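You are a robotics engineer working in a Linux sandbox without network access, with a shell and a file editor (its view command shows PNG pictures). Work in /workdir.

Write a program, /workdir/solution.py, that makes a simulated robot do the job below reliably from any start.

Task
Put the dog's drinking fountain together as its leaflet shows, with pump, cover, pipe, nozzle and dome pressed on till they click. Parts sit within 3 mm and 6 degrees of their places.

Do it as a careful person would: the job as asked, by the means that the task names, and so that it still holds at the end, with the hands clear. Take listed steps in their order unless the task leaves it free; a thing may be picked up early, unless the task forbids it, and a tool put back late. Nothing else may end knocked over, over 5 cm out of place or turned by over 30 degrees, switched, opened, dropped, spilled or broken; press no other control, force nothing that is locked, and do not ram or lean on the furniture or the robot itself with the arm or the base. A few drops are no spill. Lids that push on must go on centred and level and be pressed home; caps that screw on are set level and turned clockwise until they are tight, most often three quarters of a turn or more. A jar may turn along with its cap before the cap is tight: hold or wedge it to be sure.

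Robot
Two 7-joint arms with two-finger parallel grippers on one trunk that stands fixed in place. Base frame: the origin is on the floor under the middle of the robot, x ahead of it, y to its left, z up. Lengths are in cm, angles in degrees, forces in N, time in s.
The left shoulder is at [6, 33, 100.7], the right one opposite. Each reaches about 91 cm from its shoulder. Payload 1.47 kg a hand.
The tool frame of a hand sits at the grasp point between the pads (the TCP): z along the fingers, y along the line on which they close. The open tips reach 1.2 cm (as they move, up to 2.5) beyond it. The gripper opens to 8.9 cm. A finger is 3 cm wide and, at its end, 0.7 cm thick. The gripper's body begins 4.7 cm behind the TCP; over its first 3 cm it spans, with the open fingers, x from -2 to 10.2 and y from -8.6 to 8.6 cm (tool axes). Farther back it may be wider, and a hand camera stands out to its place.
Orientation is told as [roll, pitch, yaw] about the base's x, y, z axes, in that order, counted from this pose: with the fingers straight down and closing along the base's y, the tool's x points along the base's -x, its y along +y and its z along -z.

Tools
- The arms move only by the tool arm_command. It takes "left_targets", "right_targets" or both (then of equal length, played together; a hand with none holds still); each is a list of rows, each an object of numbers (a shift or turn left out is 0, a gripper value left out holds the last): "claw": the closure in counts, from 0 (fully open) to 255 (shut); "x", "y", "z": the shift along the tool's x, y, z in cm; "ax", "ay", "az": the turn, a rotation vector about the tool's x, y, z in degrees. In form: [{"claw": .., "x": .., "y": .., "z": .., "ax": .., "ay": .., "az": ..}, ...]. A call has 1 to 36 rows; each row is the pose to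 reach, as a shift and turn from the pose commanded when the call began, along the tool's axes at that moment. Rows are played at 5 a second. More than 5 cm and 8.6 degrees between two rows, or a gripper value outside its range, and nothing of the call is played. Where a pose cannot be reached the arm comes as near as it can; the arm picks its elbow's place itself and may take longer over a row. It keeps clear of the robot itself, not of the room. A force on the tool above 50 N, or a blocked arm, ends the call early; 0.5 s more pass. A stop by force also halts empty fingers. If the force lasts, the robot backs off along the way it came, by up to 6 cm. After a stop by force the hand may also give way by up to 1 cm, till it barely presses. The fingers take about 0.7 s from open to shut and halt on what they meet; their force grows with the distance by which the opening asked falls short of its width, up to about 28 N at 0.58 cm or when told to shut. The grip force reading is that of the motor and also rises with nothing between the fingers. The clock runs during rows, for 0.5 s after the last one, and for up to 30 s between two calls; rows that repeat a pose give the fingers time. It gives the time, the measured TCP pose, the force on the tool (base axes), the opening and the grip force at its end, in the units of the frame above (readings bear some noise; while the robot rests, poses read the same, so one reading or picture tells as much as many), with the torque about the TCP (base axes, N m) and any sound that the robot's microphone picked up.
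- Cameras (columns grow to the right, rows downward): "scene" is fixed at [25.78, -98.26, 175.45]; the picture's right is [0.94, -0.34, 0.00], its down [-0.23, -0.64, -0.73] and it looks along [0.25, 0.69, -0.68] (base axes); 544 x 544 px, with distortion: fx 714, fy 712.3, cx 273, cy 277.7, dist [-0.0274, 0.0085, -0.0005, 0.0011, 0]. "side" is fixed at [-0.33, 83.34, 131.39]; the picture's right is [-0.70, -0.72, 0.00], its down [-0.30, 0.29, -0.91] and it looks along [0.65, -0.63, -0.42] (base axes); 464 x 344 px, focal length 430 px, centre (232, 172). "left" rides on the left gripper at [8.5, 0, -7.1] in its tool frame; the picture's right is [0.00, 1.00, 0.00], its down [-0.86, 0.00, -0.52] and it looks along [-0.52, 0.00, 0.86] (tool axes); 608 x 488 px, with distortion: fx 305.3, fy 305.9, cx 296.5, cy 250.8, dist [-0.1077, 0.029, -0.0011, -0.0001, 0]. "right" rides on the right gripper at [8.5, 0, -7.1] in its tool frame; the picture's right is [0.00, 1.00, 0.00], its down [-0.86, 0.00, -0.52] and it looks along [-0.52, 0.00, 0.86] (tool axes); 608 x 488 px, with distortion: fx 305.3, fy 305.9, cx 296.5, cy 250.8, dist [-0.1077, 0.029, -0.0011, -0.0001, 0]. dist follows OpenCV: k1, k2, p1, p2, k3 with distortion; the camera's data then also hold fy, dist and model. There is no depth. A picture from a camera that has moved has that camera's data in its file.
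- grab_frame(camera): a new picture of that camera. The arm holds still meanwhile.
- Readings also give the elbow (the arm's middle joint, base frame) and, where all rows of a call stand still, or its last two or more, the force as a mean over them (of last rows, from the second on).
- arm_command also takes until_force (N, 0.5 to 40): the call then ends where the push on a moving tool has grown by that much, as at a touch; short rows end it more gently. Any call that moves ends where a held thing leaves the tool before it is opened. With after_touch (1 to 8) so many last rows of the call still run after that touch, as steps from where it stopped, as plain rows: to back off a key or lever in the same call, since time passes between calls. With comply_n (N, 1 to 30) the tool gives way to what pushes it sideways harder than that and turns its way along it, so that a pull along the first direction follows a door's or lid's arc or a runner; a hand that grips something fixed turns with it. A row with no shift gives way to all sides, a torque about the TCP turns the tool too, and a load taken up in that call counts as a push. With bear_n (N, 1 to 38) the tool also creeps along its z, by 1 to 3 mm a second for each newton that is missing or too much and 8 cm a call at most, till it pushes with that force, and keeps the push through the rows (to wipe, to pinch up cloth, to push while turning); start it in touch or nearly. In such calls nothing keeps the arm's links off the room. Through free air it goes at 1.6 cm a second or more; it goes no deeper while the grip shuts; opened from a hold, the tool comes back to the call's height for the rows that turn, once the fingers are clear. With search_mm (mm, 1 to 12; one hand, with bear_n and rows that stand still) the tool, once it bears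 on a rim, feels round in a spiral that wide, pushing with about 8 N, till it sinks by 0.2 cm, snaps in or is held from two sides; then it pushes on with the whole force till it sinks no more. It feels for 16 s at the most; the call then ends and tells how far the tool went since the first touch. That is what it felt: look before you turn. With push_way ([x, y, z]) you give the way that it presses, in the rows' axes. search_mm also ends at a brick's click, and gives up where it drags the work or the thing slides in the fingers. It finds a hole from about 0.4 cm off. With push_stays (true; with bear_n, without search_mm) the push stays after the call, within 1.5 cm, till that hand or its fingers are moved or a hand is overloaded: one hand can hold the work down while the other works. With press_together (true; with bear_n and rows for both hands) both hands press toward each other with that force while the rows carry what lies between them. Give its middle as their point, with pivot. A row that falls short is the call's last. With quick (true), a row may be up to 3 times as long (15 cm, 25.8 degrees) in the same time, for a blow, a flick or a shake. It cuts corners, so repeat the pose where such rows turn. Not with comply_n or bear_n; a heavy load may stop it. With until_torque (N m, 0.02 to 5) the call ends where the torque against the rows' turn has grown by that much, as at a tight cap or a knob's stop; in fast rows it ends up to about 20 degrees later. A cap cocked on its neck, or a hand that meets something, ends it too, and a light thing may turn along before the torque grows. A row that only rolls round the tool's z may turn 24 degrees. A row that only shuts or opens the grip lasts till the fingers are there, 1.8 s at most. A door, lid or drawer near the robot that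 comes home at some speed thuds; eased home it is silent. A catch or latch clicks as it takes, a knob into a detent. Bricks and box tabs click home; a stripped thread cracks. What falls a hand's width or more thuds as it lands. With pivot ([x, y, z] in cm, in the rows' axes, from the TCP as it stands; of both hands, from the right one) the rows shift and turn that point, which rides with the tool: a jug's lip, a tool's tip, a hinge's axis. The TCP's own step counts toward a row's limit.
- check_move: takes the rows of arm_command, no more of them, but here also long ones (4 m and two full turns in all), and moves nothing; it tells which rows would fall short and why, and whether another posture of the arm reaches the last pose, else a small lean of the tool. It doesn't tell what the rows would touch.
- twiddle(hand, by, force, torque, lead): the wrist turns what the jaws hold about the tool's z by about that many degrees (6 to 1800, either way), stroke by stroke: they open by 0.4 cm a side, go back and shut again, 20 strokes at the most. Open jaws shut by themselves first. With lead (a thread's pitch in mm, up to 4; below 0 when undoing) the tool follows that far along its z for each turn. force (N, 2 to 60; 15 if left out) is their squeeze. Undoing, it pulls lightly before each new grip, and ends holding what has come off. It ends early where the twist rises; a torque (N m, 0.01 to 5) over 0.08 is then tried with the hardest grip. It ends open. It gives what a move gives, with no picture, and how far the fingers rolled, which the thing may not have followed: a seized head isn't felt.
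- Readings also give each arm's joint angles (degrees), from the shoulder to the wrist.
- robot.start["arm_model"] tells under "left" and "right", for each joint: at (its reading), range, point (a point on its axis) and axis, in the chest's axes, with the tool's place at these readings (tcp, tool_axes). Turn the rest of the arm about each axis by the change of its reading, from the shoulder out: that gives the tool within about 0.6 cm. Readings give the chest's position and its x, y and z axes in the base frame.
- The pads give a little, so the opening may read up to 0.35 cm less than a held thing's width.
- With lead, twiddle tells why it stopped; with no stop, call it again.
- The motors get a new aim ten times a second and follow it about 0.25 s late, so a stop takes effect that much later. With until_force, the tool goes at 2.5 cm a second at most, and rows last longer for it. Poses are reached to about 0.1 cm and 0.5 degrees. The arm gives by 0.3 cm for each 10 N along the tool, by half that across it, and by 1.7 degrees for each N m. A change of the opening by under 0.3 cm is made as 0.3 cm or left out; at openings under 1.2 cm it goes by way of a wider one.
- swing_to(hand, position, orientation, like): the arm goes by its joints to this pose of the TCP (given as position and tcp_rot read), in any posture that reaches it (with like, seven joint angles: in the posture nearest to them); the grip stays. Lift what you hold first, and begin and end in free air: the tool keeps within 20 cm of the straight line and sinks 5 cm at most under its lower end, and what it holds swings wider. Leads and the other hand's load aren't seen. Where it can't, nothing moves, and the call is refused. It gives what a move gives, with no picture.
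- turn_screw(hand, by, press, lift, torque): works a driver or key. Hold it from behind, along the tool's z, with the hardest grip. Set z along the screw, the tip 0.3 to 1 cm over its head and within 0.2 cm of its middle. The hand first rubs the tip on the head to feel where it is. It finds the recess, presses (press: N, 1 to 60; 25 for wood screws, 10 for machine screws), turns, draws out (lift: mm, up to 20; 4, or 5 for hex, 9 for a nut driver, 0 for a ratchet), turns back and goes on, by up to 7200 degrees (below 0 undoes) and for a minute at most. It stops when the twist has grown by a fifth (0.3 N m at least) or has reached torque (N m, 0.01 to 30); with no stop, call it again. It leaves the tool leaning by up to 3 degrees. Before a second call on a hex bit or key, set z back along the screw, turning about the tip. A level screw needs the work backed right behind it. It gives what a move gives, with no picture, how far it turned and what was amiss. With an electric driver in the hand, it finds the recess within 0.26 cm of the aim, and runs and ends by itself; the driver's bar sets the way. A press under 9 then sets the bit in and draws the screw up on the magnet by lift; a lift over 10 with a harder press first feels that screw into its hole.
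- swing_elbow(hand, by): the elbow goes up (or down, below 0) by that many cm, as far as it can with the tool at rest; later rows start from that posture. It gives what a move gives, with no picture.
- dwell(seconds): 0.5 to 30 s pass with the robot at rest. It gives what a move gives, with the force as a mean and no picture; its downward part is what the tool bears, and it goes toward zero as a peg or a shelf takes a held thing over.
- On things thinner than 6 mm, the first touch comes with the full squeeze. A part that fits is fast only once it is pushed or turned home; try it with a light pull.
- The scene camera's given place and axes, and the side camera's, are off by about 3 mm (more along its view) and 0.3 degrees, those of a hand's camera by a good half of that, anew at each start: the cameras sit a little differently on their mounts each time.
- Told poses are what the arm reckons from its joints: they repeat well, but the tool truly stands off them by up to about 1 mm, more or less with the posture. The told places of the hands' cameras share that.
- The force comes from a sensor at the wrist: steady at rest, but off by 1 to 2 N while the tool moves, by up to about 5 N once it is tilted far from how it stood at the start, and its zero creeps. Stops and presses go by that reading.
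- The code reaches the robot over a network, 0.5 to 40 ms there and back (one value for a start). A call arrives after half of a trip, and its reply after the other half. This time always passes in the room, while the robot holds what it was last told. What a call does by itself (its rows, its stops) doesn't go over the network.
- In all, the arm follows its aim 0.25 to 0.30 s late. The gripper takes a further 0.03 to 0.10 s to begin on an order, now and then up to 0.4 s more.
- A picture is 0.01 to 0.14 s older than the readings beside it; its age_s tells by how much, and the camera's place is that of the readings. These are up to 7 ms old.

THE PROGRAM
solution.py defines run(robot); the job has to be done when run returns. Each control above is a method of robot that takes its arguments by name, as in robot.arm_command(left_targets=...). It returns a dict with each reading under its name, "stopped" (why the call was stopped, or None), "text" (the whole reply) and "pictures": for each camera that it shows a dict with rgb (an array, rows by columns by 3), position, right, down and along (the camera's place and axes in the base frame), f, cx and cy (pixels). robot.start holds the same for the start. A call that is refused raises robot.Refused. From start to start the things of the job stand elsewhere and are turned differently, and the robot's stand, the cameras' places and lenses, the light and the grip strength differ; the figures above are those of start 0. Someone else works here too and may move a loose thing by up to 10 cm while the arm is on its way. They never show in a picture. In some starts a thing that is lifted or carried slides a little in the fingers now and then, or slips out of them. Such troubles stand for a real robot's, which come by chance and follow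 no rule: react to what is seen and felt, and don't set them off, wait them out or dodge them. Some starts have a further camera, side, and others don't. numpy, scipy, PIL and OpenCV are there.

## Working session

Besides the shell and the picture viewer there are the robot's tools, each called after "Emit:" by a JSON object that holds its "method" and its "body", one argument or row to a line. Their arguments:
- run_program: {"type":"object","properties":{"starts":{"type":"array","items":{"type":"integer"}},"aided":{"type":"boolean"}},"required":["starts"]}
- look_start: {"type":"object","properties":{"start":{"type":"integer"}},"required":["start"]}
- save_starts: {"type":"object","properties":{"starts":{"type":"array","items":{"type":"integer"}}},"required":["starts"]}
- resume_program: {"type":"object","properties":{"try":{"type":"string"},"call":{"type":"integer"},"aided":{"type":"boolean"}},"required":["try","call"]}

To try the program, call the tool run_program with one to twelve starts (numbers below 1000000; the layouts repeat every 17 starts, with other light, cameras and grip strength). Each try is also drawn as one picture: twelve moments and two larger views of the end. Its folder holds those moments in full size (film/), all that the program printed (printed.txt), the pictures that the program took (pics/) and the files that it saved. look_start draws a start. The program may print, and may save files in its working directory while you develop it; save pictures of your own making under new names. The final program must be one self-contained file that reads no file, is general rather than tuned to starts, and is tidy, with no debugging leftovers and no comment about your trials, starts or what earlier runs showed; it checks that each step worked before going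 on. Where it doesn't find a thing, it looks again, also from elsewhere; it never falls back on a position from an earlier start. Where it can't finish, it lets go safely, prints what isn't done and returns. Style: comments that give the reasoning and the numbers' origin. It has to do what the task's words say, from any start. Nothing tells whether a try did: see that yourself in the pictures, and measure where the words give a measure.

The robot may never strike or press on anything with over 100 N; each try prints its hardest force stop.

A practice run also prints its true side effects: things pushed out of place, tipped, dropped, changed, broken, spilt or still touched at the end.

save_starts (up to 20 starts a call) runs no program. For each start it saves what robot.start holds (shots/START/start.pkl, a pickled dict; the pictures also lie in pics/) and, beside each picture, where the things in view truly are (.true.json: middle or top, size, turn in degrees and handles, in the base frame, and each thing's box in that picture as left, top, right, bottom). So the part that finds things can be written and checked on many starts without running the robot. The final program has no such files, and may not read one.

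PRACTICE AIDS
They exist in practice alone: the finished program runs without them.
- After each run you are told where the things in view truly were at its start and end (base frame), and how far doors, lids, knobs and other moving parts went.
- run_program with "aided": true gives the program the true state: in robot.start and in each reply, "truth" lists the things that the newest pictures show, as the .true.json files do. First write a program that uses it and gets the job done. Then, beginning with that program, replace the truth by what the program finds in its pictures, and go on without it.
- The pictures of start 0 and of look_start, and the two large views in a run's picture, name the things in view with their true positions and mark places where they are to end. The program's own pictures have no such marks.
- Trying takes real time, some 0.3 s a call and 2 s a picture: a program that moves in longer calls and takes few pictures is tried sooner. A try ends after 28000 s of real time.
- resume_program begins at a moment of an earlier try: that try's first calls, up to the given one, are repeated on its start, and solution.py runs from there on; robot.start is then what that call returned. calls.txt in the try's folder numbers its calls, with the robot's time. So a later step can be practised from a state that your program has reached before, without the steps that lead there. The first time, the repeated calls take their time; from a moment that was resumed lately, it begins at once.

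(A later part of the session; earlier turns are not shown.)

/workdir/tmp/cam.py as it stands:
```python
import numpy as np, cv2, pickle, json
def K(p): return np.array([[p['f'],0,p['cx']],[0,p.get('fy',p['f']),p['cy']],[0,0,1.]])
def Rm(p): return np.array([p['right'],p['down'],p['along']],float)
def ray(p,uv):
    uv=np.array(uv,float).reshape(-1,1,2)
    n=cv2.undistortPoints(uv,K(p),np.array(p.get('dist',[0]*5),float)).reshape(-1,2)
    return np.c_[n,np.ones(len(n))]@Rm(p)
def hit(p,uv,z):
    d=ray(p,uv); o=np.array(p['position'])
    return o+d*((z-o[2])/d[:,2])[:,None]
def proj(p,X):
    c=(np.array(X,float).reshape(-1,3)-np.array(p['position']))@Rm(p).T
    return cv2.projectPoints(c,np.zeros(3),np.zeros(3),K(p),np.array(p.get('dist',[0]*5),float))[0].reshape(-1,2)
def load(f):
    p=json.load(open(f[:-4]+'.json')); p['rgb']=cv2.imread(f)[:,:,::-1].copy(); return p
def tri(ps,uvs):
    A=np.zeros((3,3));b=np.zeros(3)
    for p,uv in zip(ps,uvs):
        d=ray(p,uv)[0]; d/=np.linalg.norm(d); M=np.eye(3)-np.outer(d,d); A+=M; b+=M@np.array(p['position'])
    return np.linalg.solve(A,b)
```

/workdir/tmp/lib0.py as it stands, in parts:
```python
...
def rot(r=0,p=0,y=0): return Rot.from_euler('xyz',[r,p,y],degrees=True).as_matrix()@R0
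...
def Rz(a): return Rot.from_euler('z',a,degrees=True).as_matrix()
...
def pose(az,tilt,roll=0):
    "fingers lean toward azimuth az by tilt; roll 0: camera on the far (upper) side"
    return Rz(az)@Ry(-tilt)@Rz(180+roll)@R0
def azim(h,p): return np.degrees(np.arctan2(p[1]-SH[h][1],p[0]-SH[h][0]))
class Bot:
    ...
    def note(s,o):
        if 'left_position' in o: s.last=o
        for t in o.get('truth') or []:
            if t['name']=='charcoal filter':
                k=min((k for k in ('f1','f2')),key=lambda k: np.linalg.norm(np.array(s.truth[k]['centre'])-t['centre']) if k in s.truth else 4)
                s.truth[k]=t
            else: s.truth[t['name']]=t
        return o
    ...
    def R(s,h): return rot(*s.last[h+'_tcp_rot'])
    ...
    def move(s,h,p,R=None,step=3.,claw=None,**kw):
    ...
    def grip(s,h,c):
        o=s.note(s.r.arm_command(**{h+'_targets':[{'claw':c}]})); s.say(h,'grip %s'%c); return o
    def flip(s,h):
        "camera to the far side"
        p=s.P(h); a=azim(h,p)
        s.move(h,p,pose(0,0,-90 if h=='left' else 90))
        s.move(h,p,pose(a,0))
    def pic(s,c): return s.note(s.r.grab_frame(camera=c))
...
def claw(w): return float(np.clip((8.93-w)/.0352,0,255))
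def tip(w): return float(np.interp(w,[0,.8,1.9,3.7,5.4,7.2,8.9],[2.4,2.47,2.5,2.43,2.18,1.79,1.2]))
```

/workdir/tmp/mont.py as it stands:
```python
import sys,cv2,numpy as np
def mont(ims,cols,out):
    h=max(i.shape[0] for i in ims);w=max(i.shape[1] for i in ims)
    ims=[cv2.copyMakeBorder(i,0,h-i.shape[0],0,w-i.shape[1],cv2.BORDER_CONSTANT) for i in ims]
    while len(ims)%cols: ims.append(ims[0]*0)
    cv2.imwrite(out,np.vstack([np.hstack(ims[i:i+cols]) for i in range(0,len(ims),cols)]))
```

Emit:
{"method": "run_program", "body": {
  "starts": [0]
}}

```text
start 0: the program ran to its end; ended at 34 s after 21 calls; force stops 0; side effects: none; picture: runs/006_start0/film.png
truly, at the start (base frame, cm): fountain basin middle [76.1, 12.1, 77.1], turned 78.0 degrees; impeller middle [63.3, 34.9, 75.3], turned -136.0 degrees; foam sleeve middle [72.9, -30.5, 75.7], turned -67.0 degrees; slotted tower middle [53.6, 17.7, 78.0], turned -70.0 degrees; filter holder middle [74.3, 50.6, 75.5], turned 152.0 degrees; charcoal filter middle [60.8, -37.5, 74.9], turned 88.0 degrees; charcoal filter middle [50.6, -34.6, 74.9], turned -17.0 degrees; steel drinking plate middle [75.8, -16.2, 75.2], turned -45.0 degrees; pump middle [50.7, -5.6, 75.6], turned 8.0 degrees; pump cover middle [55.3, -14.5, 75.6], turned -63.0 degrees; riser pipe middle [52.1, 35.9, 79.1], turned -72.0 degrees; nozzle middle [60.8, 5.7, 75.3], turned -100.0 degrees; splash dome middle [73.8, 37.0, 75.0], turned 61.0 degrees; peg stand middle [52.1, 35.9, 75.9], turned -72.0 degrees
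truly, at the end (base frame, cm): fountain basin middle [76.1, 12.1, 77.1], turned 78.0 degrees; impeller middle [63.3, 34.9, 75.3], turned -136.0 degrees; foam sleeve middle [72.9, -30.5, 75.7], turned -67.0 degrees; slotted tower middle [53.6, 17.7, 78.0], turned -70.0 degrees; filter holder middle [74.3, 50.6, 75.5], turned 152.0 degrees; charcoal filter middle [60.8, -37.5, 74.9], turned 88.0 degrees; charcoal filter middle [50.6, -34.6, 74.9], turned -17.0 degrees; steel drinking plate middle [75.8, -16.2, 75.2], turned -45.0 degrees; pump middle [50.7, -5.6, 75.6], turned 8.0 degrees; pump cover middle [55.3, -14.5, 75.6], turned -63.0 degrees; riser pipe middle [52.1, 35.9, 79.1], turned -72.0 degrees; nozzle middle [60.8, 5.7, 75.3], turned -100.0 degrees; splash dome middle [73.8, 37.0, 75.0], turned 61.0 degrees; peg stand middle [52.1, 35.9, 75.9], turned -72.0 degrees; fountain leaflet middle [101.0, 3.6, 87.3], turned -92.0 degrees
02, -0.02] w 8.88 0.1 q [62.9, -19.7, -36.8, 151.7, 20.0, 0.3, -36.7] t 17.9 None []
right -> [58.  0. 92.] at [57.98, 0.03, 92.11] [-5.5, 89.7, -125.6] F [-0.1, 1.1, 0.0] T [0.0, -0.03, -0.15] w 8.88 0.0 q [133.1, -95.2, -105.4, 131.3, -29.3, -27.2, -72.9] t 20.6 None []
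right grip 157.1022727272727 at [57.96, 0.03, 92.02] [-3.6, 89.7, -123.7] F [0.0, 1.0, 0.2] T [-0.01, -0.02, -0.13] w 3.39 0.1 q [133.1, -95.3, -105.5, 131.3, -29.5, -27.2, -72.9] t 22.6 None []
left -> [ 56.5    0.9  111.54] at [56.74, 0.92, 111.39] [0.2, 31.0, 90.4] F [-0.3, 1.0, -0.5] T [-0.17, -0.06, 0.02] w 8.88 0.1 q [43.5, 14.8, -26.0, 82.9, 36.9, 75.6, -77.6] t 25.6 None []
right HELD at [57.96, 0.03, 92.03] [-1.2, 89.7, -121.3] F [-0.2, 1.1, 0.2] T [-0.01, -0.01, -0.15] w 3.39 0.1 q [133.1, -95.3, -105.5, 131.3, -29.5, -27.2, -72.9] t 25.6 None []
right grip 0.8522727272727091 at [57.96, 0.03, 92.02] [-3.8, 89.7, -123.9] F [-0.2, 1.0, 0.1] T [-0.01, -0.02, -0.15] w 8.88 0.1 q [133.1, -95.3, -105.5, 131.3, -29.5, -27.2, -72.9] t 26.8 None []
left -> [ 56.5    0.9  111.54] at [56.52, 0.94, 111.62] [0.2, 30.9, 90.4] F [-0.6, 0.4, -0.8] T [-0.13, -0.08, 0.04] w 8.88 0.1 q [43.7, 14.4, -25.9, 83.1, 36.6, 75.7, -77.3] t 27.5 None []
right HELD at [57.97, 0.02, 92.02] [-4.0, 89.7, -124.1] F [-0.1, 0.9, 0.1] T [-0.01, -0.02, -0.13] w 8.88 0.0 q [133.1, -95.3, -105.5, 131.3, -29.5, -27.2, -72.9] t 27.5 None []
right -> [58.  0. 92.] at [58.05, 0.06, 91.99] [-90.4, 0.0, 150.2] F [-0.2, 0.9, 0.3] T [-0.02, 0.0, -0.14] w 8.88 0.1 q [130.2, -109.4, -92.5, 132.9, 9.2, -24.2, -27.5] t 30.5 None []
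right grip 157.1022727272727 at [58.07, 0.05, 91.98] [-90.3, 0.0, 150.2] F [-0.3, 1.0, 0.5] T [-0.04, 0.01, -0.16] w 3.36 0.2 q [130.2, -109.3, -92.6, 132.9, 9.2, -24.2, -27.5] t 31.7 None []
left -> [ 56.5    0.9  111.54] at [56.49, 0.85, 111.6] [-0.4, 31.1, 89.6] F [-0.4, 0.7, -0.7] T [-0.16, -0.05, 0.02] w 8.88 0.1 q [43.7, 14.2, -25.7, 83.5, 36.6, 75.2, -78.1] t 32.4 None []
right HELD at [58.06, 0.06, 91.99] [-90.4, 0.0, 150.2] F [-0.2, 0.9, 0.4] T [-0.03, 0.0, -0.15] w 3.36 0.0 q [130.2, -109.3, -92.6, 132.9, 9.2, -24.1, -27.5] t 32.4 None []
left -> [58.    3.56 97.54] at [58.0, 3.57, 97.53] [0.3, 30.9, 89.8] F [-0.6, 0.3, -0.6] T [-0.09, -0.09, 0.05] w 8.88 0.0 q [40.2, 18.1, -23.1, 99.5, 42.7, 60.8, -92.2] t 34.0 None []
right HELD at [58.06, 0.06, 91.99] [-90.4, 0.0, 150.2] F [-0.3, 0.9, 0.4] T [-0.03, 0.01, -0.15] w 3.36 0.0 q [130.2, -109.3, -92.6, 132.9, 9.2, -24.2, -27.5] t 34.0 None []
```

```bash
cd /workdir; python3 -c "
import sys,glob,cv2; sys.path.insert(0,'tmp')
from mont import mont
from cam import *
from lib0 import *
fs=sorted(glob.glob('runs/006_start0/pics/*.png'))[4:]
P=[([57.96,.03,92.03],[-1.2,89.7,-121.3],1),([57.97,.02,92.02],[-4,89.7,-124.1],1),([58.06,.06,91.99],[-90.4,0,150.2],0),([58.06,.06,91.99],[-90.4,0,150.2],0)]
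ims=[]
for k,(f,(t,r,ax)) in enumerate(zip(fs,P)):
    p=load(f);R=rot(*r)
    S=22 if k<3 else 66; o=0 if k<3 else 1
    u,v=np.meshgrid((np.arange(700)-350)/S,(np.arange(700)-(550 if k<3 else 400))/S)
    X=np.array(t)+u[...,None]*R[:,ax]+v[...,None]*R[:,2]
    if k==3: X=X+np.array([0,0,2.])
    uv=proj(p,X.reshape(-1,3)).reshape(700,700,2).astype(np.float32)
    im=cv2.remap((255*(p['rgb'][:,:,::-1]/255.)**.6).astype(np.uint8),uv[...,0],uv[...,1],cv2.INTER_CUBIC)
    st=5 if k<3 else 1
    for a in range(-30,30,st):
        cv2.line(im,(350+a*S,0),(350+a*S,700),(0,0,255) if a==0 else (0,160,0),1); y=(550 if k<3 else 400)+a*S; cv2.line(im,(0,y),(700,y),(0,0,255) if a==0 else (0,160,0),1)
    ims.append(im)
mont(ims,2,'tmp/a.png')
"
```

```text
(no output)
```

View /workdir/tmp/a.png

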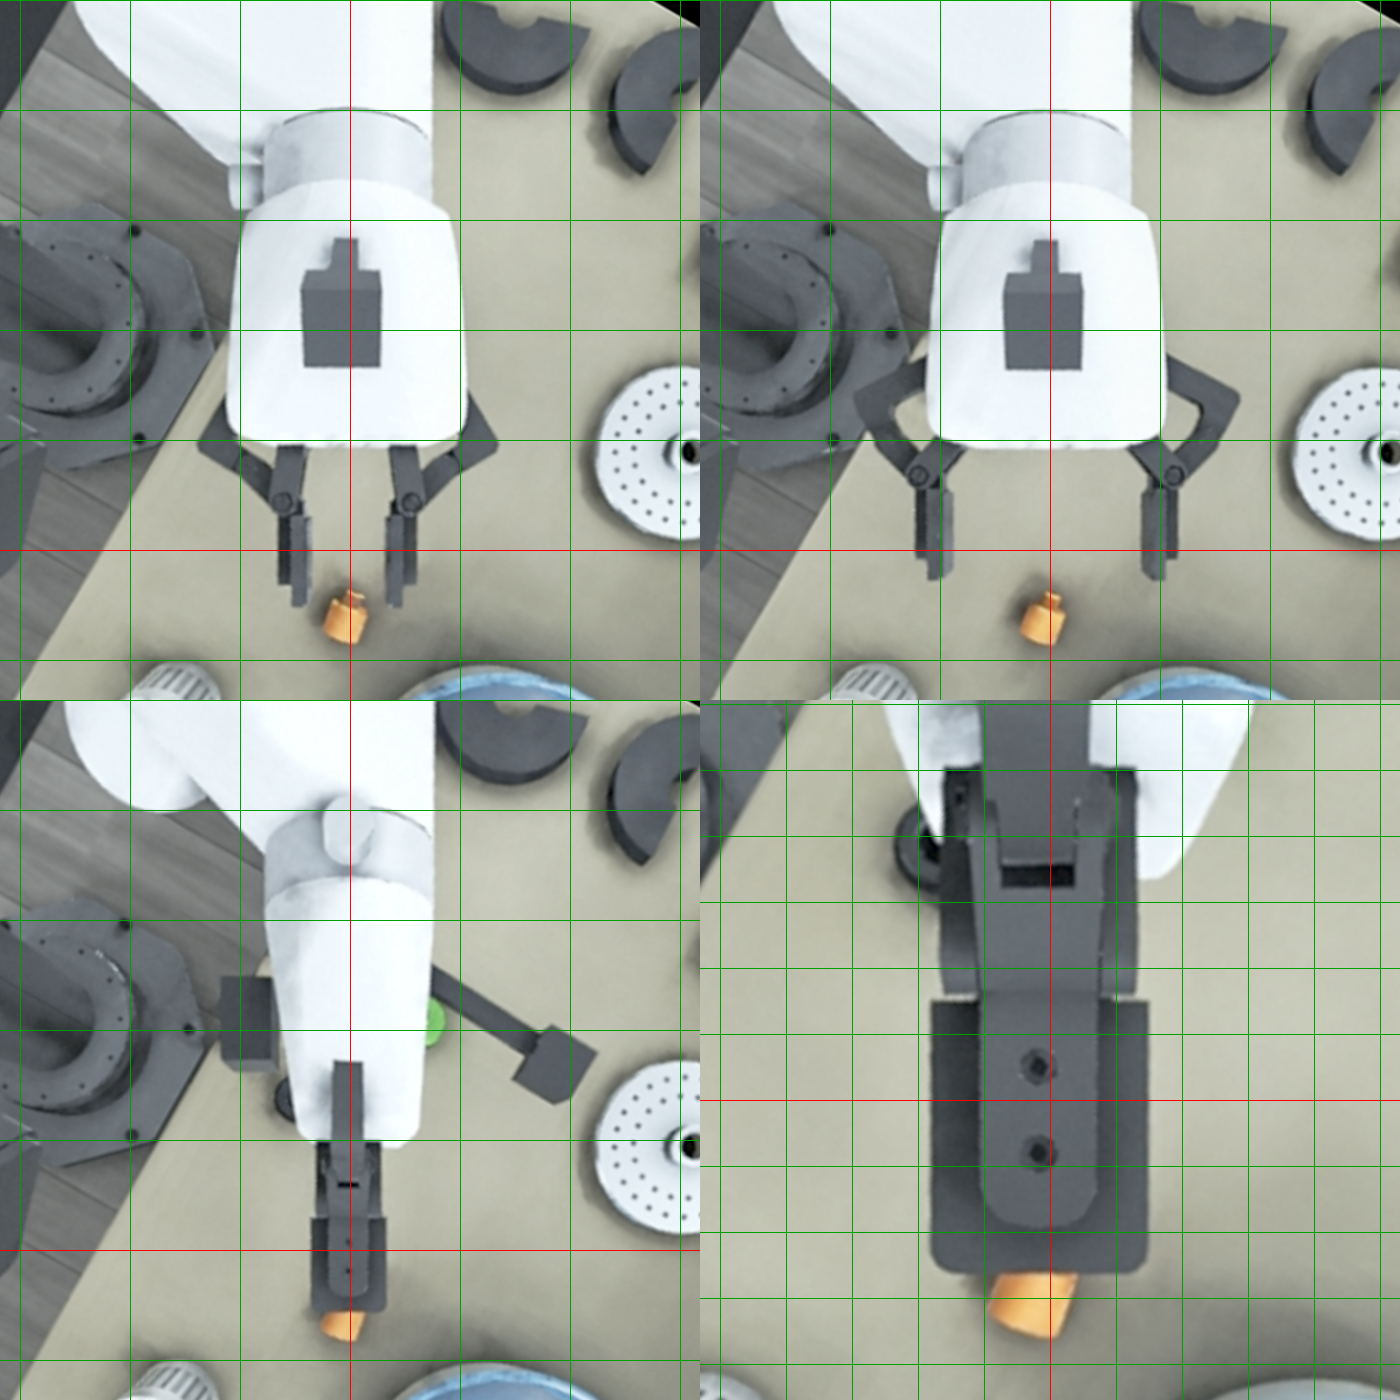

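```bash
cd /workdir; cat >> tmp/lib0.py <<'E'
def low(w,t):
    t=np.radians(t); return (tip(w)-.5)*np.cos(t)+1.05*abs(np.sin(t))+.5
def short(b,h,w=''):
    o=b.last; print('  ',w,'z',o[h+'_position'],'F',o[h+'_ft_force'],'w',o[h+'_gripper_width'],(o['stopped'] or '')[:150],[ (k,v) for k,v in o.items() if k not in('stopped','text','t','truth','pictures') and not k.startswith(('left','right','chest'))])
def nudge(b,h,d,**kw):
    d=b.R(h).T@np.array(d,float)
    return b.note(b.r.arm_command(**{h+'_targets':[dict(x=d[0],y=d[1],z=d[2])]},**kw))
E
cat tmp/lib0.py > solution.py; cat >> solution.py <<'E'
def run(robot):
    b=Bot(robot)
    for h in ('left','right'):
        b.move(h,[45,30 if h=='left' else -30,105])
        b.flip(h)
    for n,h,w,z,tilt,z0,cl in (('pump','right',3.4,1.5,0,76,255),('impeller','left',2.2,1.6,0,78,255),('pump cover','right',3.4,.5,12,78.5,255),('foam sleeve','right',5.2,1.5,0,79.5,claw(4.5)),
                    ('riser pipe','left',1.8,6,10,81,255),('slotted tower','left',6,5.5,10,80,255),('filter holder','left',2.6,1.6,10,89,255)):
        print('=====',n)
        b.pic('scene')
        for k in range(2):
            t=b.truth[n]; c=np.array(t['centre']); c[2]=t['foot_top_z'][0]+z+low(w,tilt); a=azim(h,c)
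            if n=='filter holder': a=(t['yaw']-a+90)%180-90+a
            R=pose(a,tilt)
            b.move(h,[c[0],c[1],92],R,claw=claw(w+1.5))
            b.move(h,c+[0,0,4]); b.pic(h)
            if np.linalg.norm(np.array(b.truth[n]['centre'][:2])-c[:2])<.2: break
        b.move(h,c,step=1)
        b.grip(h,cl); b.pic(h)
        off=b.P(h)-[*t['centre'][:2],t['foot_top_z'][0]]
        b.move(h,[c[0],c[1],97])
        B=np.array(b.truth['fountain basin']['centre']); a2=azim(h,B); off=Rz(a2-a)@off
        b.move(h,np.r_[B[:2],max(z0+1,90)]+off,pose(a2,tilt))
        b.move(h,np.r_[B[:2],z0+2]+off); b.pic(h)
        b.move(h,np.r_[B[:2],z0]+off,step=1)
        print('off',off)
        b.move(h,np.r_[B[:2],73]+off,step=.5,until_force=3)
        short(b,h,'touch foot=%.2f'%(b.P(h)[2]-off[2]))
        for k in range(25):
            o=nudge(b,h,[0,0,-.15]); short(b,h,'foot=%.2f'%(b.P(h)[2]-off[2]))
            if o['stopped'] or o[h+'_ft_force'][2]>(38 if n in('pump','pump cover','riser pipe') else 8): break
        b.move(h,b.P(h),until_force=5) if 0 else None
        b.grip(h,claw(w+1.2)); b.pic(h)
        print(b.truth[n],b.truth['fountain basin'])
        b.move(h,[*b.P(h)[:2],97]);b.pic(h)
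        print(b.truth[n])
        b.move(h,[48,30 if h=='left' else -30,102],pose(0,0))
E
```

```text
(no output)
```

Emit:
{"method": "run_program", "body": {
  "starts": [8],
  "aided": true
}}

```text
start 8: the program ran to its end; ended at 263 s after 241 calls; force stops 0; side effects: none; picture: runs/007_start8/film.png
truly, at the start (base frame, cm): fountain basin middle [66.2, -1.7, 77.1], turned -87.0 degrees; impeller middle [69.2, 24.8, 75.3], turned 173.0 degrees; foam sleeve middle [62.4, -45.8, 75.7], turned 160.0 degrees; slotted tower middle [52.4, 47.2, 78.0], turned -71.0 degrees; filter holder middle [67.3, 43.5, 75.5], turned -134.0 degrees; charcoal filter middle [49.7, -10.2, 74.9], turned -88.0 degrees; charcoal filter middle [48.0, -27.5, 74.9], turned -101.0 degrees; steel drinking plate middle [75.1, -32.7, 75.2], turned 162.0 degrees; pump middle [55.8, -28.1, 75.6], turned 176.0 degrees; pump cover middle [78.9, -18.4, 75.6], turned -28.0 degrees; riser pipe middle [52.0, 24.9, 79.1], turned -97.0 degrees; nozzle middle [48.0, 2.2, 75.3], turned -121.0 degrees; splash dome middle [72.6, 18.2, 75.0], turned 89.0 degrees; peg stand middle [52.0, 24.9, 75.9], turned -97.0 degrees
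truly, at the end (base frame, cm): fountain basin middle [66.3, -1.8, 77.1], turned -87.0 degrees; impeller middle [66.3, -1.8, 77.5], turned 149.0 degrees; foam sleeve middle [66.3, -1.8, 77.3], turned -162.0 degrees; slotted tower middle [66.3, -1.8, 78.6], turned -118.0 degrees; filter holder middle [66.3, -1.8, 83.3], turned 151.0 degrees; charcoal filter middle [49.7, -10.2, 74.9], turned -88.0 degrees; charcoal filter middle [48.0, -27.5, 74.9], turned -101.0 degrees; steel drinking plate middle [75.1, -32.7, 75.2], turned 162.0 degrees; pump middle [66.3, -1.8, 76.2], turned -165.0 degrees; riser pipe middle [66.3, -1.8, 83.5], turned -116.0 degrees; nozzle middle [48.0, 2.2, 75.3], turned -121.0 degrees; splash dome middle [72.6, 18.2, 75.0], turned 89.0 degrees; peg stand middle [52.0, 24.9, 75.9], turned -97.0 degrees
.1 q [17.7, 41.1, 20.2, 65.9, -14.9, 65.0, 7.4] t 248.3 None []
left -> [66.32 -1.8  93.19] at [66.31, -1.78, 93.19] [0.0, 10.2, 150.2] F [-0.2, -0.4, -0.6] T [0.04, -0.02, 0.01] w 2.69 27.4 q [17.4, 41.6, 19.9, 68.3, -15.1, 62.3, 7.6] t 249.3 None []
off [ 0.02182599 -0.00486066  4.19      ]
left -> [66.32 -1.8  77.19] at [66.28, -1.75, 85.99] [0.0, 10.3, 150.2] F [-0.1, -0.1, 0.2] T [-0.02, -0.02, 0.0] w 2.69 27.7 q [17.3, 44.8, 18.6, 74.8, -16.4, 52.5, 8.7] t 253.2 stopped in row 17 (left hand): the force on the tool changed by as much as was asked; the commanded pose now lies on the row's line, as far along as the tool got [('stopped in row 17 (left hand)', "the force on the tool changed by as much as was asked; the commanded pose now lies on the row's line, as far along as the tool got")]
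   touch foot=81.80 z [66.28, -1.75, 85.99] F [-0.1, -0.1, 0.2] w 2.69 stopped in row 17 (left hand): the force on the tool changed by as much as was asked; the commanded pose now lies on the row's line, as far along as t [('stopped in row 17 (left hand)', "the force on the tool changed by as much as was asked; the commanded pose now lies on the row's line, as far along as the tool got")]
   foot=81.79 z [66.3, -1.77, 85.98] F [0.2, -0.2, 1.3] w 2.69  []
   foot=81.79 z [66.31, -1.78, 85.98] F [-1.2, 0.7, 4.2] w 2.69  []
   foot=81.77 z [66.33, -1.79, 85.96] F [-1.5, 1.0, 5.5] w 2.69  []
   foot=81.77 z [66.33, -1.79, 85.96] F [-1.0, 0.6, 7.3] w 2.69  []
   foot=81.77 z [66.33, -1.79, 85.96] F [-1.6, 1.0, 8.6] w 2.69  []
left grip 145.73863636363635 at [66.35, -1.81, 85.95] [0.0, 10.2, 150.2] F [-0.3, -0.2, -0.3] T [0.02, -0.03, 0.01] w 3.81 0.2 q [17.5, 45.1, 18.5, 74.4, -16.4, 52.7, 8.6] t 258.4 None []
{'name': 'filter holder', 'centre': [66.3, -1.8, 83.3], 'size': [11.6, 11.6, 3.0], 'yaw': 151.0, 'tilt': 0, 'foot_top_z': [81.8, 84.8]} {'name': 'fountain basin', 'centre': [66.3, -1.8, 77.1], 'size': [20.8, 20.5, 6.3], 'yaw': -87.0, 'tilt': 0, 'foot_top_z': [74.0, 80.3]}
left -> [66.35 -1.81 97.  ] at [66.28, -1.77, 96.33] [0.0, 10.3, 150.1] F [-0.2, -0.3, -0.2] T [0.04, -0.02, 0.01] w 3.81 0.1 q [18.2, 40.6, 19.4, 64.5, -14.1, 66.6, 6.7] t 260.0 None []
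{'name': 'filter holder', 'centre': [66.3, -1.8, 83.3], 'size': [11.6, 11.6, 3.0], 'yaw': 151.0, 'tilt': 0, 'foot_top_z': [81.8, 84.8]}
left -> [ 48.  30. 102.] at [47.96, 29.99, 102.08] [0.1, -0.1, -179.9] F [-0.1, 0.0, -0.5] T [0.0, 0.0, 0.0] w 3.81 0.0 q [-4.7, -11.0, 8.1, 119.7, 1.8, 71.4, 2.7] t 263.2 None []
```

```bash
cd /workdir; grep -vE "^(left|right) ->" runs/007_start8/printed.txt | sed -e 's/stopped in row.*//' -e "s/{'name': 'fountain.*//" -e 's/ T \[.*\] w/ w/' -e 's/ q \[.*//' | cut -c1-190 | head -170
```

```text
===== pump
right grip 255 at [55.67, -28.15, 77.94] [0.4, 0.1, -174.2] F [-0.1, 0.0, 0.3] w 3.33 27.3
off [-0.1020488  -0.09479474  3.94      ]
   touch foot=74.72 z [66.03, -1.76, 78.66] F [-0.1, 0.7, -0.2] w 3.33 
   foot=74.71 z [66.04, -1.75, 78.65] F [-0.6, 0.5, 1.7] w 3.33  []
   foot=74.71 z [66.05, -1.73, 78.65] F [-2.0, -0.2, 4.9] w 3.33  []
   foot=74.71 z [66.04, -1.73, 78.65] F [-1.4, 0.5, 5.8] w 3.33  []
   foot=74.70 z [66.04, -1.73, 78.64] F [-2.7, -0.2, 8.4] w 3.33  []
   foot=74.70 z [66.04, -1.73, 78.64] F [-3.8, -0.8, 10.1] w 3.33  []
   foot=74.70 z [66.04, -1.72, 78.64] F [-5.4, -1.7, 13.0] w 3.33  []
   foot=74.69 z [66.05, -1.71, 78.63] F [-6.5, -2.4, 14.5] w 3.33  []
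   foot=74.70 z [66.06, -1.7, 78.64] F [-8.2, -3.1, 17.3] w 3.33  []
   foot=74.69 z [66.06, -1.69, 78.63] F [-9.2, -3.7, 18.8] w 3.33  []
   foot=74.68 z [66.07, -1.67, 78.62] F [-9.9, -4.2, 20.2] w 3.33  []
   foot=74.66 z [66.08, -1.66, 78.6] F [-11.6, -5.3, 22.9] w 3.33  []
   foot=74.65 z [66.09, -1.65, 78.59] F [-12.9, -5.7, 24.8] w 3.33  []
   foot=74.63 z [66.11, -1.66, 78.57] F [-14.0, -6.4, 26.3] w 3.33  []
   foot=74.55 z [66.08, -1.7, 78.49] F [-15.5, -7.6, 28.4] w 3.33  [('heard', 'snap')]
   foot=74.55 z [66.08, -1.7, 78.49] F [-15.6, -7.4, 29.4] w 3.33  []
   foot=74.54 z [66.12, -1.68, 78.48] F [-17.5, -8.4, 32.3] w 3.33  []
   foot=74.54 z [66.12, -1.69, 78.48] F [-16.6, -7.4, 32.9] w 3.33  []
   foot=74.54 z [66.12, -1.68, 78.48] F [-18.5, -8.5, 35.9] w 3.33  []
   foot=74.53 z [66.12, -1.68, 78.47] F [-19.3, -8.9, 37.3] w 3.33  []
   foot=74.52 z [66.16, -1.67, 78.46] F [-20.5, -9.3, 39.7] w 3.33  []
right grip 123.01136363636363 at [66.13, -1.65, 78.45] [0.1, 0.7, -152.4] F [0.1, 0.2, -0.1] w 4.65 0.0
{'name': 'pump', 'centre': [66.3, -1.8, 76.2], 'size': [3.4, 3.4, 3.2], 'yaw': -164.0, 'tilt': 0, 'foot_top_z': [74.6, 77.8]} 
{'name': 'pump', 'centre': [66.3, -1.8, 76.2], 'size': [3.4, 3.4, 3.2], 'yaw': -164.0, 'tilt': 0, 'foot_top_z': [74.6, 77.8]}
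===== impeller
left grip 255 at [69.2, 24.81, 78.02] [0.0, -0.1, 172.9] F [-0.1, 0.0, 0.1] w 2.21 27.3
off [3.84250479e-03 9.23228882e-03 4.02000000e+00]
   touch foot=76.33 z [66.35, -1.8, 80.35] F [-0.1, 0.1, 0.7] w 2.21 
   foot=76.33 z [66.35, -1.8, 80.35] F [-0.7, 0.3, 2.2] w 2.21  []
   foot=76.33 z [66.35, -1.8, 80.35] F [-2.1, 1.1, 5.1] w 2.21  []
   foot=76.33 z [66.35, -1.81, 80.35] F [-2.9, 1.6, 6.4] w 2.21  []
   foot=76.32 z [66.36, -1.82, 80.34] F [-4.1, 2.3, 8.9] w 2.21  []
left grip 157.1022727272727 at [66.35, -1.8, 80.34] [0.0, 0.1, 149.6] F [-0.1, -0.2, 0.1] w 3.44 0.1
{'name': 'impeller', 'centre': [66.3, -1.8, 77.5], 'size': [2.2, 2.2, 2.5], 'yaw': 150.0, 'tilt': 0, 'foot_top_z': [76.2, 78.7]} 
{'name': 'impeller', 'centre': [66.3, -1.8, 77.5], 'size': [2.2, 2.2, 2.5], 'yaw': 150.0, 'tilt': 0, 'foot_top_z': [76.2, 78.7]}
===== pump cover
right grip 255 at [78.88, -18.41, 77.18] [-0.1, 12.1, -168.6] F [-0.1, 0.6, 0.1] w 3.36 27.8
off [-0.01646026 -0.01513473  3.18      ]
   touch foot=77.35 z [66.23, -1.74, 80.53] F [0.3, 1.5, 0.2] w 3.36 
   foot=77.34 z [66.3, -1.76, 80.52] F [-2.0, 0.9, 3.1] w 3.36  []
   foot=77.34 z [66.29, -1.76, 80.52] F [-0.9, 1.2, 3.8] w 3.36  []
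   foot=77.34 z [66.3, -1.76, 80.52] F [-2.1, 0.6, 6.3] w 3.36  []
   foot=77.34 z [66.31, -1.74, 80.52] F [-2.9, 0.0, 7.8] w 3.36  []
   foot=77.33 z [66.31, -1.73, 80.51] F [-4.4, -0.8, 10.4] w 3.36  []
   foot=77.33 z [66.32, -1.72, 80.51] F [-5.5, -1.3, 11.9] w 3.36  []
   foot=77.33 z [66.33, -1.71, 80.51] F [-7.2, -2.2, 14.6] w 3.36  []
   foot=77.32 z [66.33, -1.71, 80.5] F [-8.2, -2.8, 16.2] w 3.36  []
   foot=77.28 z [66.35, -1.68, 80.46] F [-9.4, -3.5, 18.6] w 3.36  []
   foot=77.23 z [66.38, -1.67, 80.41] F [-9.7, -3.6, 19.4] w 3.36  []
   foot=77.12 z [66.3, -1.68, 80.3] F [-10.6, -3.7, 19.8] w 3.36  [('heard', 'snap')]
   foot=77.09 z [66.32, -1.67, 80.27] F [-12.5, -4.4, 21.8] w 3.36  []
   foot=77.05 z [66.35, -1.69, 80.23] F [-11.0, -4.0, 22.4] w 3.36  []
   foot=76.97 z [66.36, -1.65, 80.15] F [-11.4, -4.3, 23.9] w 3.36  []
   foot=76.91 z [66.4, -1.64, 80.09] F [-12.3, -4.7, 24.6] w 3.36  []
   foot=76.84 z [66.44, -1.63, 80.02] F [-12.5, -4.9, 25.6] w 3.36  []
   foot=76.76 z [66.49, -1.6, 79.94] F [-12.8, -4.8, 26.2] w 3.36  []
   foot=76.68 z [66.5, -1.58, 79.86] F [-12.9, -4.1, 27.6] w 3.36  []
   foot=76.60 z [66.54, -1.56, 79.78] F [-11.5, -4.1, 27.6] w 3.36  []
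   foot=76.58 z [66.55, -1.55, 79.76] F [-13.1, -4.9, 29.4] w 3.36  []
   foot=76.51 z [66.57, -1.57, 79.69] F [-12.5, -4.2, 30.2] w 3.36  []
   foot=76.51 z [66.57, -1.57, 79.69] F [-14.2, -5.0, 32.7] w 3.36  []
   foot=76.51 z [66.57, -1.57, 79.69] F [-15.1, -5.6, 34.2] w 3.36  []
   foot=76.03 z [66.72, -1.49, 79.21] F [-8.2, -2.2, 28.7] w 3.33  []
   foot=75.93 z [66.73, -1.47, 79.11] F [-9.2, -2.9, 29.6] w 3.33  []
right grip 123.01136363636363 at [66.72, -1.49, 79.09] [0.1, 13.0, -152.7] F [-0.2, 0.5, 0.1] w 4.56 0.0
{'name': 'pump cover', 'centre': [66.3, -1.8, 78.8], 'size': [3.4, 3.4, 3.2], 'yaw': -16.0, 'tilt': 0, 'foot_top_z': [77.2, 80.4]} 
{'name': 'pump cover', 'centre': [66.3, -1.8, 78.8], 'size': [3.4, 3.4, 3.2], 'yaw': -16.0, 'tilt': 0, 'foot_top_z': [77.2, 80.4]}
===== foam sleeve
right grip 125.8522727272727 at [62.38, -45.78, 77.71] [0.2, 0.1, 167.5] F [-0.3, 0.3, 2.7] w 4.56 2.7
off [-2.81827615e-02  2.39415031e-03  3.71000000e+00]
   touch foot=79.05 z [66.23, -1.72, 82.76] F [-0.3, -0.2, 0.0] w 5.01 
   foot=78.83 z [66.25, -1.71, 82.54] F [-0.2, -0.1, 0.3] w 5.07  []
   foot=78.71 z [66.26, -1.72, 82.42] F [0.1, 0.1, 0.2] w 5.07  []
   foot=78.61 z [66.23, -1.72, 82.32] F [0.0, 0.1, -0.2] w 5.07  []
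   foot=78.39 z [66.25, -1.71, 82.1] F [0.5, 0.0, -0.1] w 5.07  []
   foot=78.31 z [66.23, -1.71, 82.02] F [0.2, 0.1, 0.2] w 5.07  []
   foot=78.12 z [66.23, -1.71, 81.83] F [0.0, -0.1, 0.3] w 5.07  []
   foot=77.97 z [66.23, -1.73, 81.68] F [-0.1, 0.1, 0.0] w 5.07  []
   foot=77.87 z [66.24, -1.72, 81.58] F [-0.2, 0.0, 0.0] w 5.07  []
   foot=77.60 z [66.21, -1.71, 81.31] F [-0.3, -0.1, 0.3] w 5.07  []
   foot=77.50 z [66.22, -1.69, 81.21] F [-0.1, 0.0, 0.3] w 5.07  []
   foot=77.41 z [66.19, -1.71, 81.12] F [0.0, -0.1, 0.2] w 5.07  []
   foot=77.23 z [66.21, -1.74, 80.94] F [0.1, 0.0, -0.2] w 5.07  []
   foot=77.09 z [66.19, -1.73, 80.8] F [-0.1, -0.1, 0.2] w 5.07  []
   foot=76.95 z [66.2, -1.72, 80.66] F [-0.3, 0.1, 0.0] w 5.07  []
   foot=76.70 z [66.18, -1.71, 80.41] F [0.0, 0.0, 0.0] w 5.07  []
   foot=76.62 z [66.19, -1.71, 80.33] F [-0.1, 0.0, 0.2] w 5.07  []
   foot=76.48 z [66.19, -1.72, 80.19] F [0.1, 0.1, 0.5] w 5.07  []
   foot=76.27 z [66.2, -1.72, 79.98] F [0.2, -0.2, 0.2] w 5.07  []
   foot=76.20 z [66.2, -1.72, 79.91] F [0.1, 0.0, 0.3] w 5.07  []
   foot=76.07 z [66.19, -1.73, 79.78] F [0.0, 0.0, 0.3] w 5.07  []
   foot=75.83 z [66.21, -1.71, 79.54] F [-0.1, -0.4, 0.2] w 5.07  []
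   foot=75.74 z [66.19, -1.71, 79.45] F [0.2, -0.1, 0.3] w 5.07  []
   foot=75.60 z [66.18, -1.74, 79.31] F [0.1, 0.0, 0.1] w 5.07  []
   foot=75.52 z [66.2, -1.72, 79.23] F [-0.9, -0.6, 2.2] w 5.07  []
   foot=75.52 z [66.2, -1.72, 79.23] F [-1.6, -1.0, 3.9] w 5.07  []
right grip 71.87499999999997 at [66.19, -1.72, 79.23] [-0.3, 0.0, -153.1] F [0.2, 0.2, 0.1] w 6.41 0.0
{'name': 'foam sleeve', 'centre': [66.3, -1.7, 77.3], 'size': [5.2, 5.2, 3.4], 'yaw': -164.0, 'tilt': 0, 'foot_top_z': [75.6, 79.0]} 
{'name': 'foam sleeve', 'centre': [66.3, -1.7, 77.3], 'size': [5.2, 5.2, 3.4], 'yaw': -164.0, 'tilt': 0, 'foot_top_z': [75.6, 79.0]}
===== riser pipe
left grip 255 at [52.03, 24.86, 83.44] [0.1, 10.1, 170.0] F [-0.3, -0.4, 0.0] w 1.79 27.9
off [ 0.0145073  -0.04784912  8.64      ]
   touch foot=80.21 z [66.35, -1.84, 88.85] F [0.0, -0.3, -0.7] w 1.79 
   foot=80.22 z [66.35, -1.84, 88.86] F [0.1, 0.0, 1.0] w 1.79  []
   foot=79.94 z [66.34, -1.8, 88.58] F [0.2, 0.0, -0.4] w 1.79  []
   foot=79.84 z [66.37, -1.81, 88.48] F [0.2, 0.1, -0.2] w 1.79  []
   foot=79.65 z [66.35, -1.87, 88.29] F [0.7, 0.7, 0.3] w 1.79  []
   foot=79.50 z [66.32, -1.79, 88.14] F [1.0, 0.3, -0.3] w 1.79  []
   foot=79.35 z [66.33, -1.83, 87.99] F [0.4, 0.3, 0.3] w 1.79  []
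   foot=79.35 z [66.34, -1.83, 87.99] F [-0.1, 0.4, 1.7] w 1.79  []
   foot=79.35 z [66.32, -1.82, 87.99] F [0.6, -0.1, 4.1] w 1.79  []
   foot=79.34 z [66.36, -1.84, 87.98] F [-0.9, 0.8, 5.4] w 1.79  []
   foot=79.34 z [66.35, -1.83, 87.98] F [-0.7, 0.8, 7.6] w 1.79  []
   foot=79.34 z [66.35, -1.83, 87.98] F [-0.9, 0.9, 8.6] w 1.79  []
   foot=79.34 z [66.36, -1.86, 87.98] F [-1.5, 2.3, 11.0] w 1.79  []
   foot=79.36 z [66.43, -1.85, 88.0] F [-2.3, 1.9, 12.1] w 1.79  []
   foot=79.35 z [66.46, -1.88, 87.99] F [-1.8, 1.7, 13.9] w 1.79  []
   foot=79.35 z [66.46, -1.87, 87.99] F [-2.0, 1.6, 15.1] w 1.79  []
   foot=79.32 z [66.47, -1.89, 87.96] F [-2.4, 1.9, 17.2] w 1.79  []
   foot=79.30 z [66.54, -1.91, 87.94] F [-2.3, 1.9, 17.8] w 1.79  []
   foot=79.28 z [66.57, -1.96, 87.92] F [-1.6, 2.3, 19.7] w 1.79  []
   foot=79.28 z [66.57, -1.95, 87.92] F [-1.7, 1.7, 20.8] w 1.79  []
   foot=79.26 z [66.6, -1.99, 87.9] F [-1.3, 1.5, 22.2] w 1.79  []
   foot=79.21 z [66.72, -2.04, 87.85] F [-1.3, 1.5, 23.0] w 1.79  []
   foot=79.20 z [66.7, -2.03, 87.84] F [-0.3, 0.7, 24.1] w 1.79  []
   foot=78.88 z [66.57, -1.94, 87.52] F [-2.8, 2.6, 23.3] w 1.79  [('heard', 'snap')]
   foot=78.77 z [66.56, -1.92, 87.41] F [-3.9, 3.9, 24.4] w 1.79  []
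   foot=78.77 z [66.56, -1.93, 87.41] F [-4.4, 4.3, 25.5] w 1.79  []
left grip 168.46590909090907 at [66.47, -1.85, 87.39] [0.0, 11.2, 150.2] F [-0.2, -0.1, -0.2] w 3.0 0.1
{'name': 'riser pipe', 'centre': [66.3, -1.8, 83.5], 'size': [1.8, 1.8, 8.6], 'yaw': -116.0, 'tilt': 0, 'foot_top_z': [79.2, 87.8]} 
{'name': 'riser pipe', 'centre': [66.3, -1.8, 83.5], 'size': [1.8, 1.8, 8.6], 'yaw': -116.0, 'tilt': 0, 'foot_top_z': [79.2, 87.8]}
===== slotted tower
left grip 255 at [52.37, 47.29, 81.73] [-0.2, 10.3, -163.0] F [-0.2, -0.3, -0.2] w 5.99 26.9
off [0.04537029 0.08331589 7.73      ]
   touch foot=75.53 z [66.37, -1.72, 83.26] F [-0.3, -0.3, 0.4] w 5.99 
   foot=75.53 z [66.38, -1.72, 83.26] F [-0.4, -0.1, 1.8] w 5.99  []
   foot=75.52 z [66.39, -1.71, 83.25] F [-0.8, 0.3, 4.1] w 5.99  []
   foot=75.52 z [66.41, -1.75, 83.25] F [-1.4, 0.9, 5.6] w 5.99  []
   foot=75.49 z [66.44, -1.77, 83.22] F [-1.9, 1.1, 7.6] w 5.99  []
   foot=75.49 z [66.46, -1.79, 83.22] F [-2.6, 1.4, 8.7] w 5.99  []
left grip 49.14772727272726 at [66.4, -1.76, 83.24] [0.0, 10.6, 150.3] F [-0.3, -0.2, 0.0] w 7.2 0.0
{'name': 'slotted tower', 'centre': [66.3, -1.8, 78.6], 'size': [6.0, 6.0, 8.0], 'yaw': -118.0, 'tilt': 0, 'foot_top_z': [74.6, 82.6]} 
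{'name': 'slotted tower', 'centre': [66.3, -1.8, 78.6], 'size': [6.0, 6.0, 8.0], 'yaw': -118.0, 'tilt': 0, 'foot_top_z': [74.6, 82.6]}
===== filter holder
left grip 255 at [67.31, 43.52, 78.19] [0.1, 9.9, -134.4] F [-0.2, -0.2, 0.0] w 2.69 28.0
off [ 0.02182599 -0.00486066  4.19      ]
   touch foot=81.80 z [66.28, -1.75, 85.99] F [-0.1, -0.1, 0.2] w 2.69 
   foot=81.79 z [66.3, -1.77, 85.98] F [0.2, -0.2, 1.3] w 2.69  []
   foot=81.79 z [66.31, -1.78, 85.98] F [-1.2, 0.7, 4.2] w 2.69  []
   foot=81.77 z [66.33, -1.79, 85.96] F [-1.5, 1.0, 5.5] w 2.69  []
   foot=81.77 z [66.33, -1.79, 85.96] F [-1.0, 0.6, 7.3] w 2.69  []
   foot=81.77 z [66.33, -1.79, 85.96] F [-1.6, 1.0, 8.6] w 2.69  []
left grip 145.73863636363635 at [66.35, -1.81, 85.95] [0.0, 10.2, 150.2] F [-0.3, -0.2, -0.3] w 3.81 0.2
{'name': 'filter holder', 'centre': [66.3, -1.8, 83.3], 'size': [11.6, 11.6, 3.0], 'yaw': 151.0, 'tilt': 0, 'foot_top_z': [81.8, 84.8]} 
{'name': 'filter holder', 'centre': [66.3, -1.8, 83.3], 'size': [11.6, 11.6, 3.0], 'yaw': 151.0, 'tilt': 0, 'foot_top_z': [81.8, 84.8]}
```

```bash
cd /workdir; cat >> tmp/lib0.py <<'E'
def press(b,h,fmax,off=0,n=14,dz=.45):
    P=b.P(h); a=np.radians(azim(h,P)); rad=np.array([np.cos(a),np.sin(a),0]); tot=np.zeros(3)
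    f0=np.array(b.last[h+'_ft_force'])
    for k in range(n):
        f=np.array(b.last[h+'_ft_force'])-f0
        d=np.array([f[0]*.02,f[1]*.02,-dz])-rad*.45*dz
        o=nudge(b,h,d); tot+=d; short(b,h,'foot=%.2f rot %s T %s'%(b.P(h)[2]-off,o[h+'_tcp_rot'],o[h+'_ft_torque']))
        if o['stopped'] or o.get('heard') or o[h+'_ft_force'][2]>fmax: break
    print('tot',tot)
    o=nudge(b,h,-tot*.9); short(b,h,'back')
def pickup(b,h,n,w,z,tilt,a=None,cl=255):
    t=b.truth[n]; c=np.array(t['centre']); c[2]=t['foot_top_z'][0]+z+low(w,tilt); a=azim(h,c) if a is None else a
    R=pose(a,tilt)
    b.move(h,[c[0],c[1],92],R,claw=claw(w+1.5))
    b.move(h,c+[0,0,4]); b.pic(h)
    b.move(h,c,step=1)
    b.grip(h,cl); b.pic(h); print(b.truth[n])
    off=b.P(h)-[*t['centre'][:2],t['foot_top_z'][0]]
    b.move(h,[c[0],c[1],92]); b.pic(h); print(b.truth[n])
    return Rz(-a)@off
E
cat tmp/lib0.py > solution.py; cat >> solution.py <<'E'
def run(robot):
    b=Bot(robot); b.pic('scene'); b.pic('side')
    print(b.truth)
    B=np.array(b.truth['fountain basin']['centre']); h='right'
    for n,a2 in (('f1',-29),('f2',-29)):
        print('=====',n)
        y=b.truth[n]['yaw']; a=(y+90)%180-90; side=1 if abs(a-y)<1 else -1
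        if n=='f2' and side==first: a+=180 if a<0 else -180; side=-side
        first=side
        off=Rz(a2)@(pickup(b,h,n,5.1,1.05,0,a)+[0,2.83*side,0])
        b.move(h,np.r_[B[:2],89]+off,pose(a2,0))
        b.move(h,np.r_[B[:2],85.5]+off); b.pic(h)
        b.move(h,np.r_[B[:2],82]+off,step=.3,until_force=2)
        short(b,h,'touch foot=%.2f'%(b.P(h)[2]-off[2]))
        b.grip(h,claw(6.2)); b.pic(h); print(b.truth[n])
        b.move(h,[*b.P(h)[:2],92]);b.pic(h); print(b.truth[n])
    n='steel drinking plate'; print(n)
    a2=azim(h,B); off=Rz(a2)@pickup(b,h,n,3,1.25,8)
    b.move(h,b.P(h)+[0,0,3])
    b.move(h,np.r_[B[:2],90]+off,pose(a2,8))
    b.move(h,np.r_[B[:2],88.5]+off); b.pic(h)
    b.move(h,np.r_[B[:2],82]+off,step=.3,until_force=3)
    short(b,h,'touch foot=%.2f'%(b.P(h)[2]-off[2]))
    press(b,h,8,off[2])
    b.grip(h,claw(4.5)); b.pic(h); print(b.truth[n])
    b.move(h,[*b.P(h)[:2],95]);b.pic(h); print(b.truth[n])
    b.move(h,[48,-30,102],pose(0,0))
E
```

```text
(no output)
```

Emit:
{"method": "resume_program", "body": {
  "try": "007_start8",
  "call": 241,
  "aided": true
}}

```text
start 8: the program ran to its end; ended at 320 s after 55 calls; force stops 0; side effects: none; picture: runs/008_start8/film.png
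truly, at the start (base frame, cm): fountain basin middle [66.2, -1.7, 77.1], turned -87.0 degrees; impeller middle [69.2, 24.8, 75.3], turned 173.0 degrees; foam sleeve middle [62.4, -45.8, 75.7], turned 160.0 degrees; slotted tower middle [52.4, 47.2, 78.0], turned -71.0 degrees; filter holder middle [67.3, 43.5, 75.5], turned -134.0 degrees; charcoal filter middle [49.7, -10.2, 74.9], turned -88.0 degrees; charcoal filter middle [48.0, -27.5, 74.9], turned -101.0 degrees; steel drinking plate middle [75.1, -32.7, 75.2], turned 162.0 degrees; pump middle [55.8, -28.1, 75.6], turned 176.0 degrees; pump cover middle [78.9, -18.4, 75.6], turned -28.0 degrees; riser pipe middle [52.0, 24.9, 79.1], turned -97.0 degrees; nozzle middle [48.0, 2.2, 75.3], turned -121.0 degrees; splash dome middle [72.6, 18.2, 75.0], turned 89.0 degrees; peg stand middle [52.0, 24.9, 75.9], turned -97.0 degrees
truly, at the end (base frame, cm): fountain basin middle [66.5, -1.6, 77.1], turned -87.0 degrees; impeller middle [66.5, -1.6, 77.5], turned 150.0 degrees; slotted tower middle [66.5, -1.5, 78.6], turned -115.0 degrees; filter holder middle [66.4, -1.6, 83.3], turned 154.0 degrees; charcoal filter middle [64.6, -4.1, 86.6], turned -25.0 degrees; charcoal filter middle [46.5, -27.4, 74.9], turned -101.0 degrees; steel drinking plate middle [66.5, -1.5, 87.7], turned -174.0 degrees; pump middle [66.5, -1.6, 76.2], turned -165.0 degrees; pump cover middle [66.5, -1.6, 79.0], turned -16.0 degrees; riser pipe middle [66.4, -1.6, 83.7], turned -117.0 degrees; nozzle middle [48.0, 2.2, 75.3], turned -121.0 degrees; splash dome middle [72.6, 18.2, 75.0], turned 89.0 degrees; peg stand middle [52.0, 24.9, 75.9], turned -97.0 degrees
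 19.0, 64.5, -14.0, 67.9, 6.4] t 306.5 None []
right -> [66.33 -1.8  93.83] at [66.57, -1.83, 94.04] [0.2, 8.2, -152.9] F [-0.5, 0.1, -1.1] T [-0.03, -0.1, -0.01] w 2.91 27.9 q [9.8, 40.7, 27.5, 69.6, -20.0, 65.9, 10.1] t 309.3 None []
right -> [66.33 -1.8  92.33] at [66.29, -1.72, 92.31] [0.1, 8.2, -152.9] F [-0.6, 0.3, -0.7] T [-0.04, -0.07, -0.01] w 2.91 27.2 q [9.5, 40.7, 27.3, 72.5, -20.2, 63.0, 10.6] t 310.2 None []
right -> [66.33 -1.8  85.83] at [66.3, -1.7, 92.09] [0.1, 8.1, -152.9] F [-0.1, 0.3, 0.5] T [-0.07, -0.01, 0.0] w 2.91 27.7 q [9.6, 40.9, 27.2, 72.5, -20.2, 62.9, 10.6] t 311.4 stopped in row 3 (right hand): the force on the tool changed by as much as was asked; the commanded pose now lies on the row's line, as far along as the tool got [('stopped in row 3 (right hand)', "the force on the tool changed by as much as was asked; the commanded pose now lies on the row's line, as far along as the tool got")]
   touch foot=88.26 z [66.3, -1.7, 92.09] F [-0.1, 0.3, 0.5] w 2.91 stopped in row 3 (right hand): the force on the tool changed by as much as was asked; the commanded pose now lies on the row's line, as far along as t [('stopped in row 3 (right hand)', "the force on the tool changed by as much as was asked; the commanded pose now lies on the row's line, as far along as the tool got")]
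   foot=88.21 rot [0.2, 8.1, -152.8] T [-0.14, 0.15, 0.01] z [66.15, -1.81, 92.04] F [0.1, 0.1, 4.0] w 2.91  []
   foot=88.14 rot [0.2, 8.2, -152.8] T [-0.19, 0.17, 0.0] z [66.03, -1.87, 91.97] F [-0.6, 0.0, 8.2] w 2.91  []
tot [-0.35545935 -0.19058504 -0.9       ]
   back z [66.26, -1.74, 92.03] F [-0.1, 0.1, -0.1] w 2.91  []
right grip 125.8522727272727 at [66.26, -1.74, 92.02] [0.1, 8.1, -152.8] F [-0.2, 0.2, 0.2] T [-0.02, -0.04, 0.0] w 4.48 0.1 q [9.6, 40.8, 27.1, 72.7, -20.1, 62.7, 10.6] t 314.6 None []
{'name': 'steel drinking plate', 'centre': [66.5, -1.5, 87.7], 'size': [12.4, 12.4, 2.4], 'yaw': -174.0, 'tilt': 36, 'foot_top_z': [81.8, 93.6]}
right -> [66.26 -1.74 95.  ] at [66.29, -1.77, 94.97] [0.1, 8.1, -152.9] F [-0.2, 0.0, 0.0] T [0.01, -0.04, 0.0] w 4.48 0.1 q [10.0, 39.9, 27.3, 69.3, -19.3, 66.8, 9.8] t 316.2 None []
{'name': 'steel drinking plate', 'centre': [66.5, -1.5, 87.7], 'size': [12.4, 12.4, 2.4], 'yaw': -174.0, 'tilt': 36, 'foot_top_z': [81.8, 93.6]}
right -> [ 48. -30. 102.] at [48.07, -29.97, 101.99] [0.0, -0.1, -179.8] F [0.2, -0.1, -0.4] T [0.02, 0.03, 0.0] w 4.48 0.1 q [-15.1, -11.3, 17.6, 119.7, 3.6, 71.2, 0.8] t 320.0 None []
```

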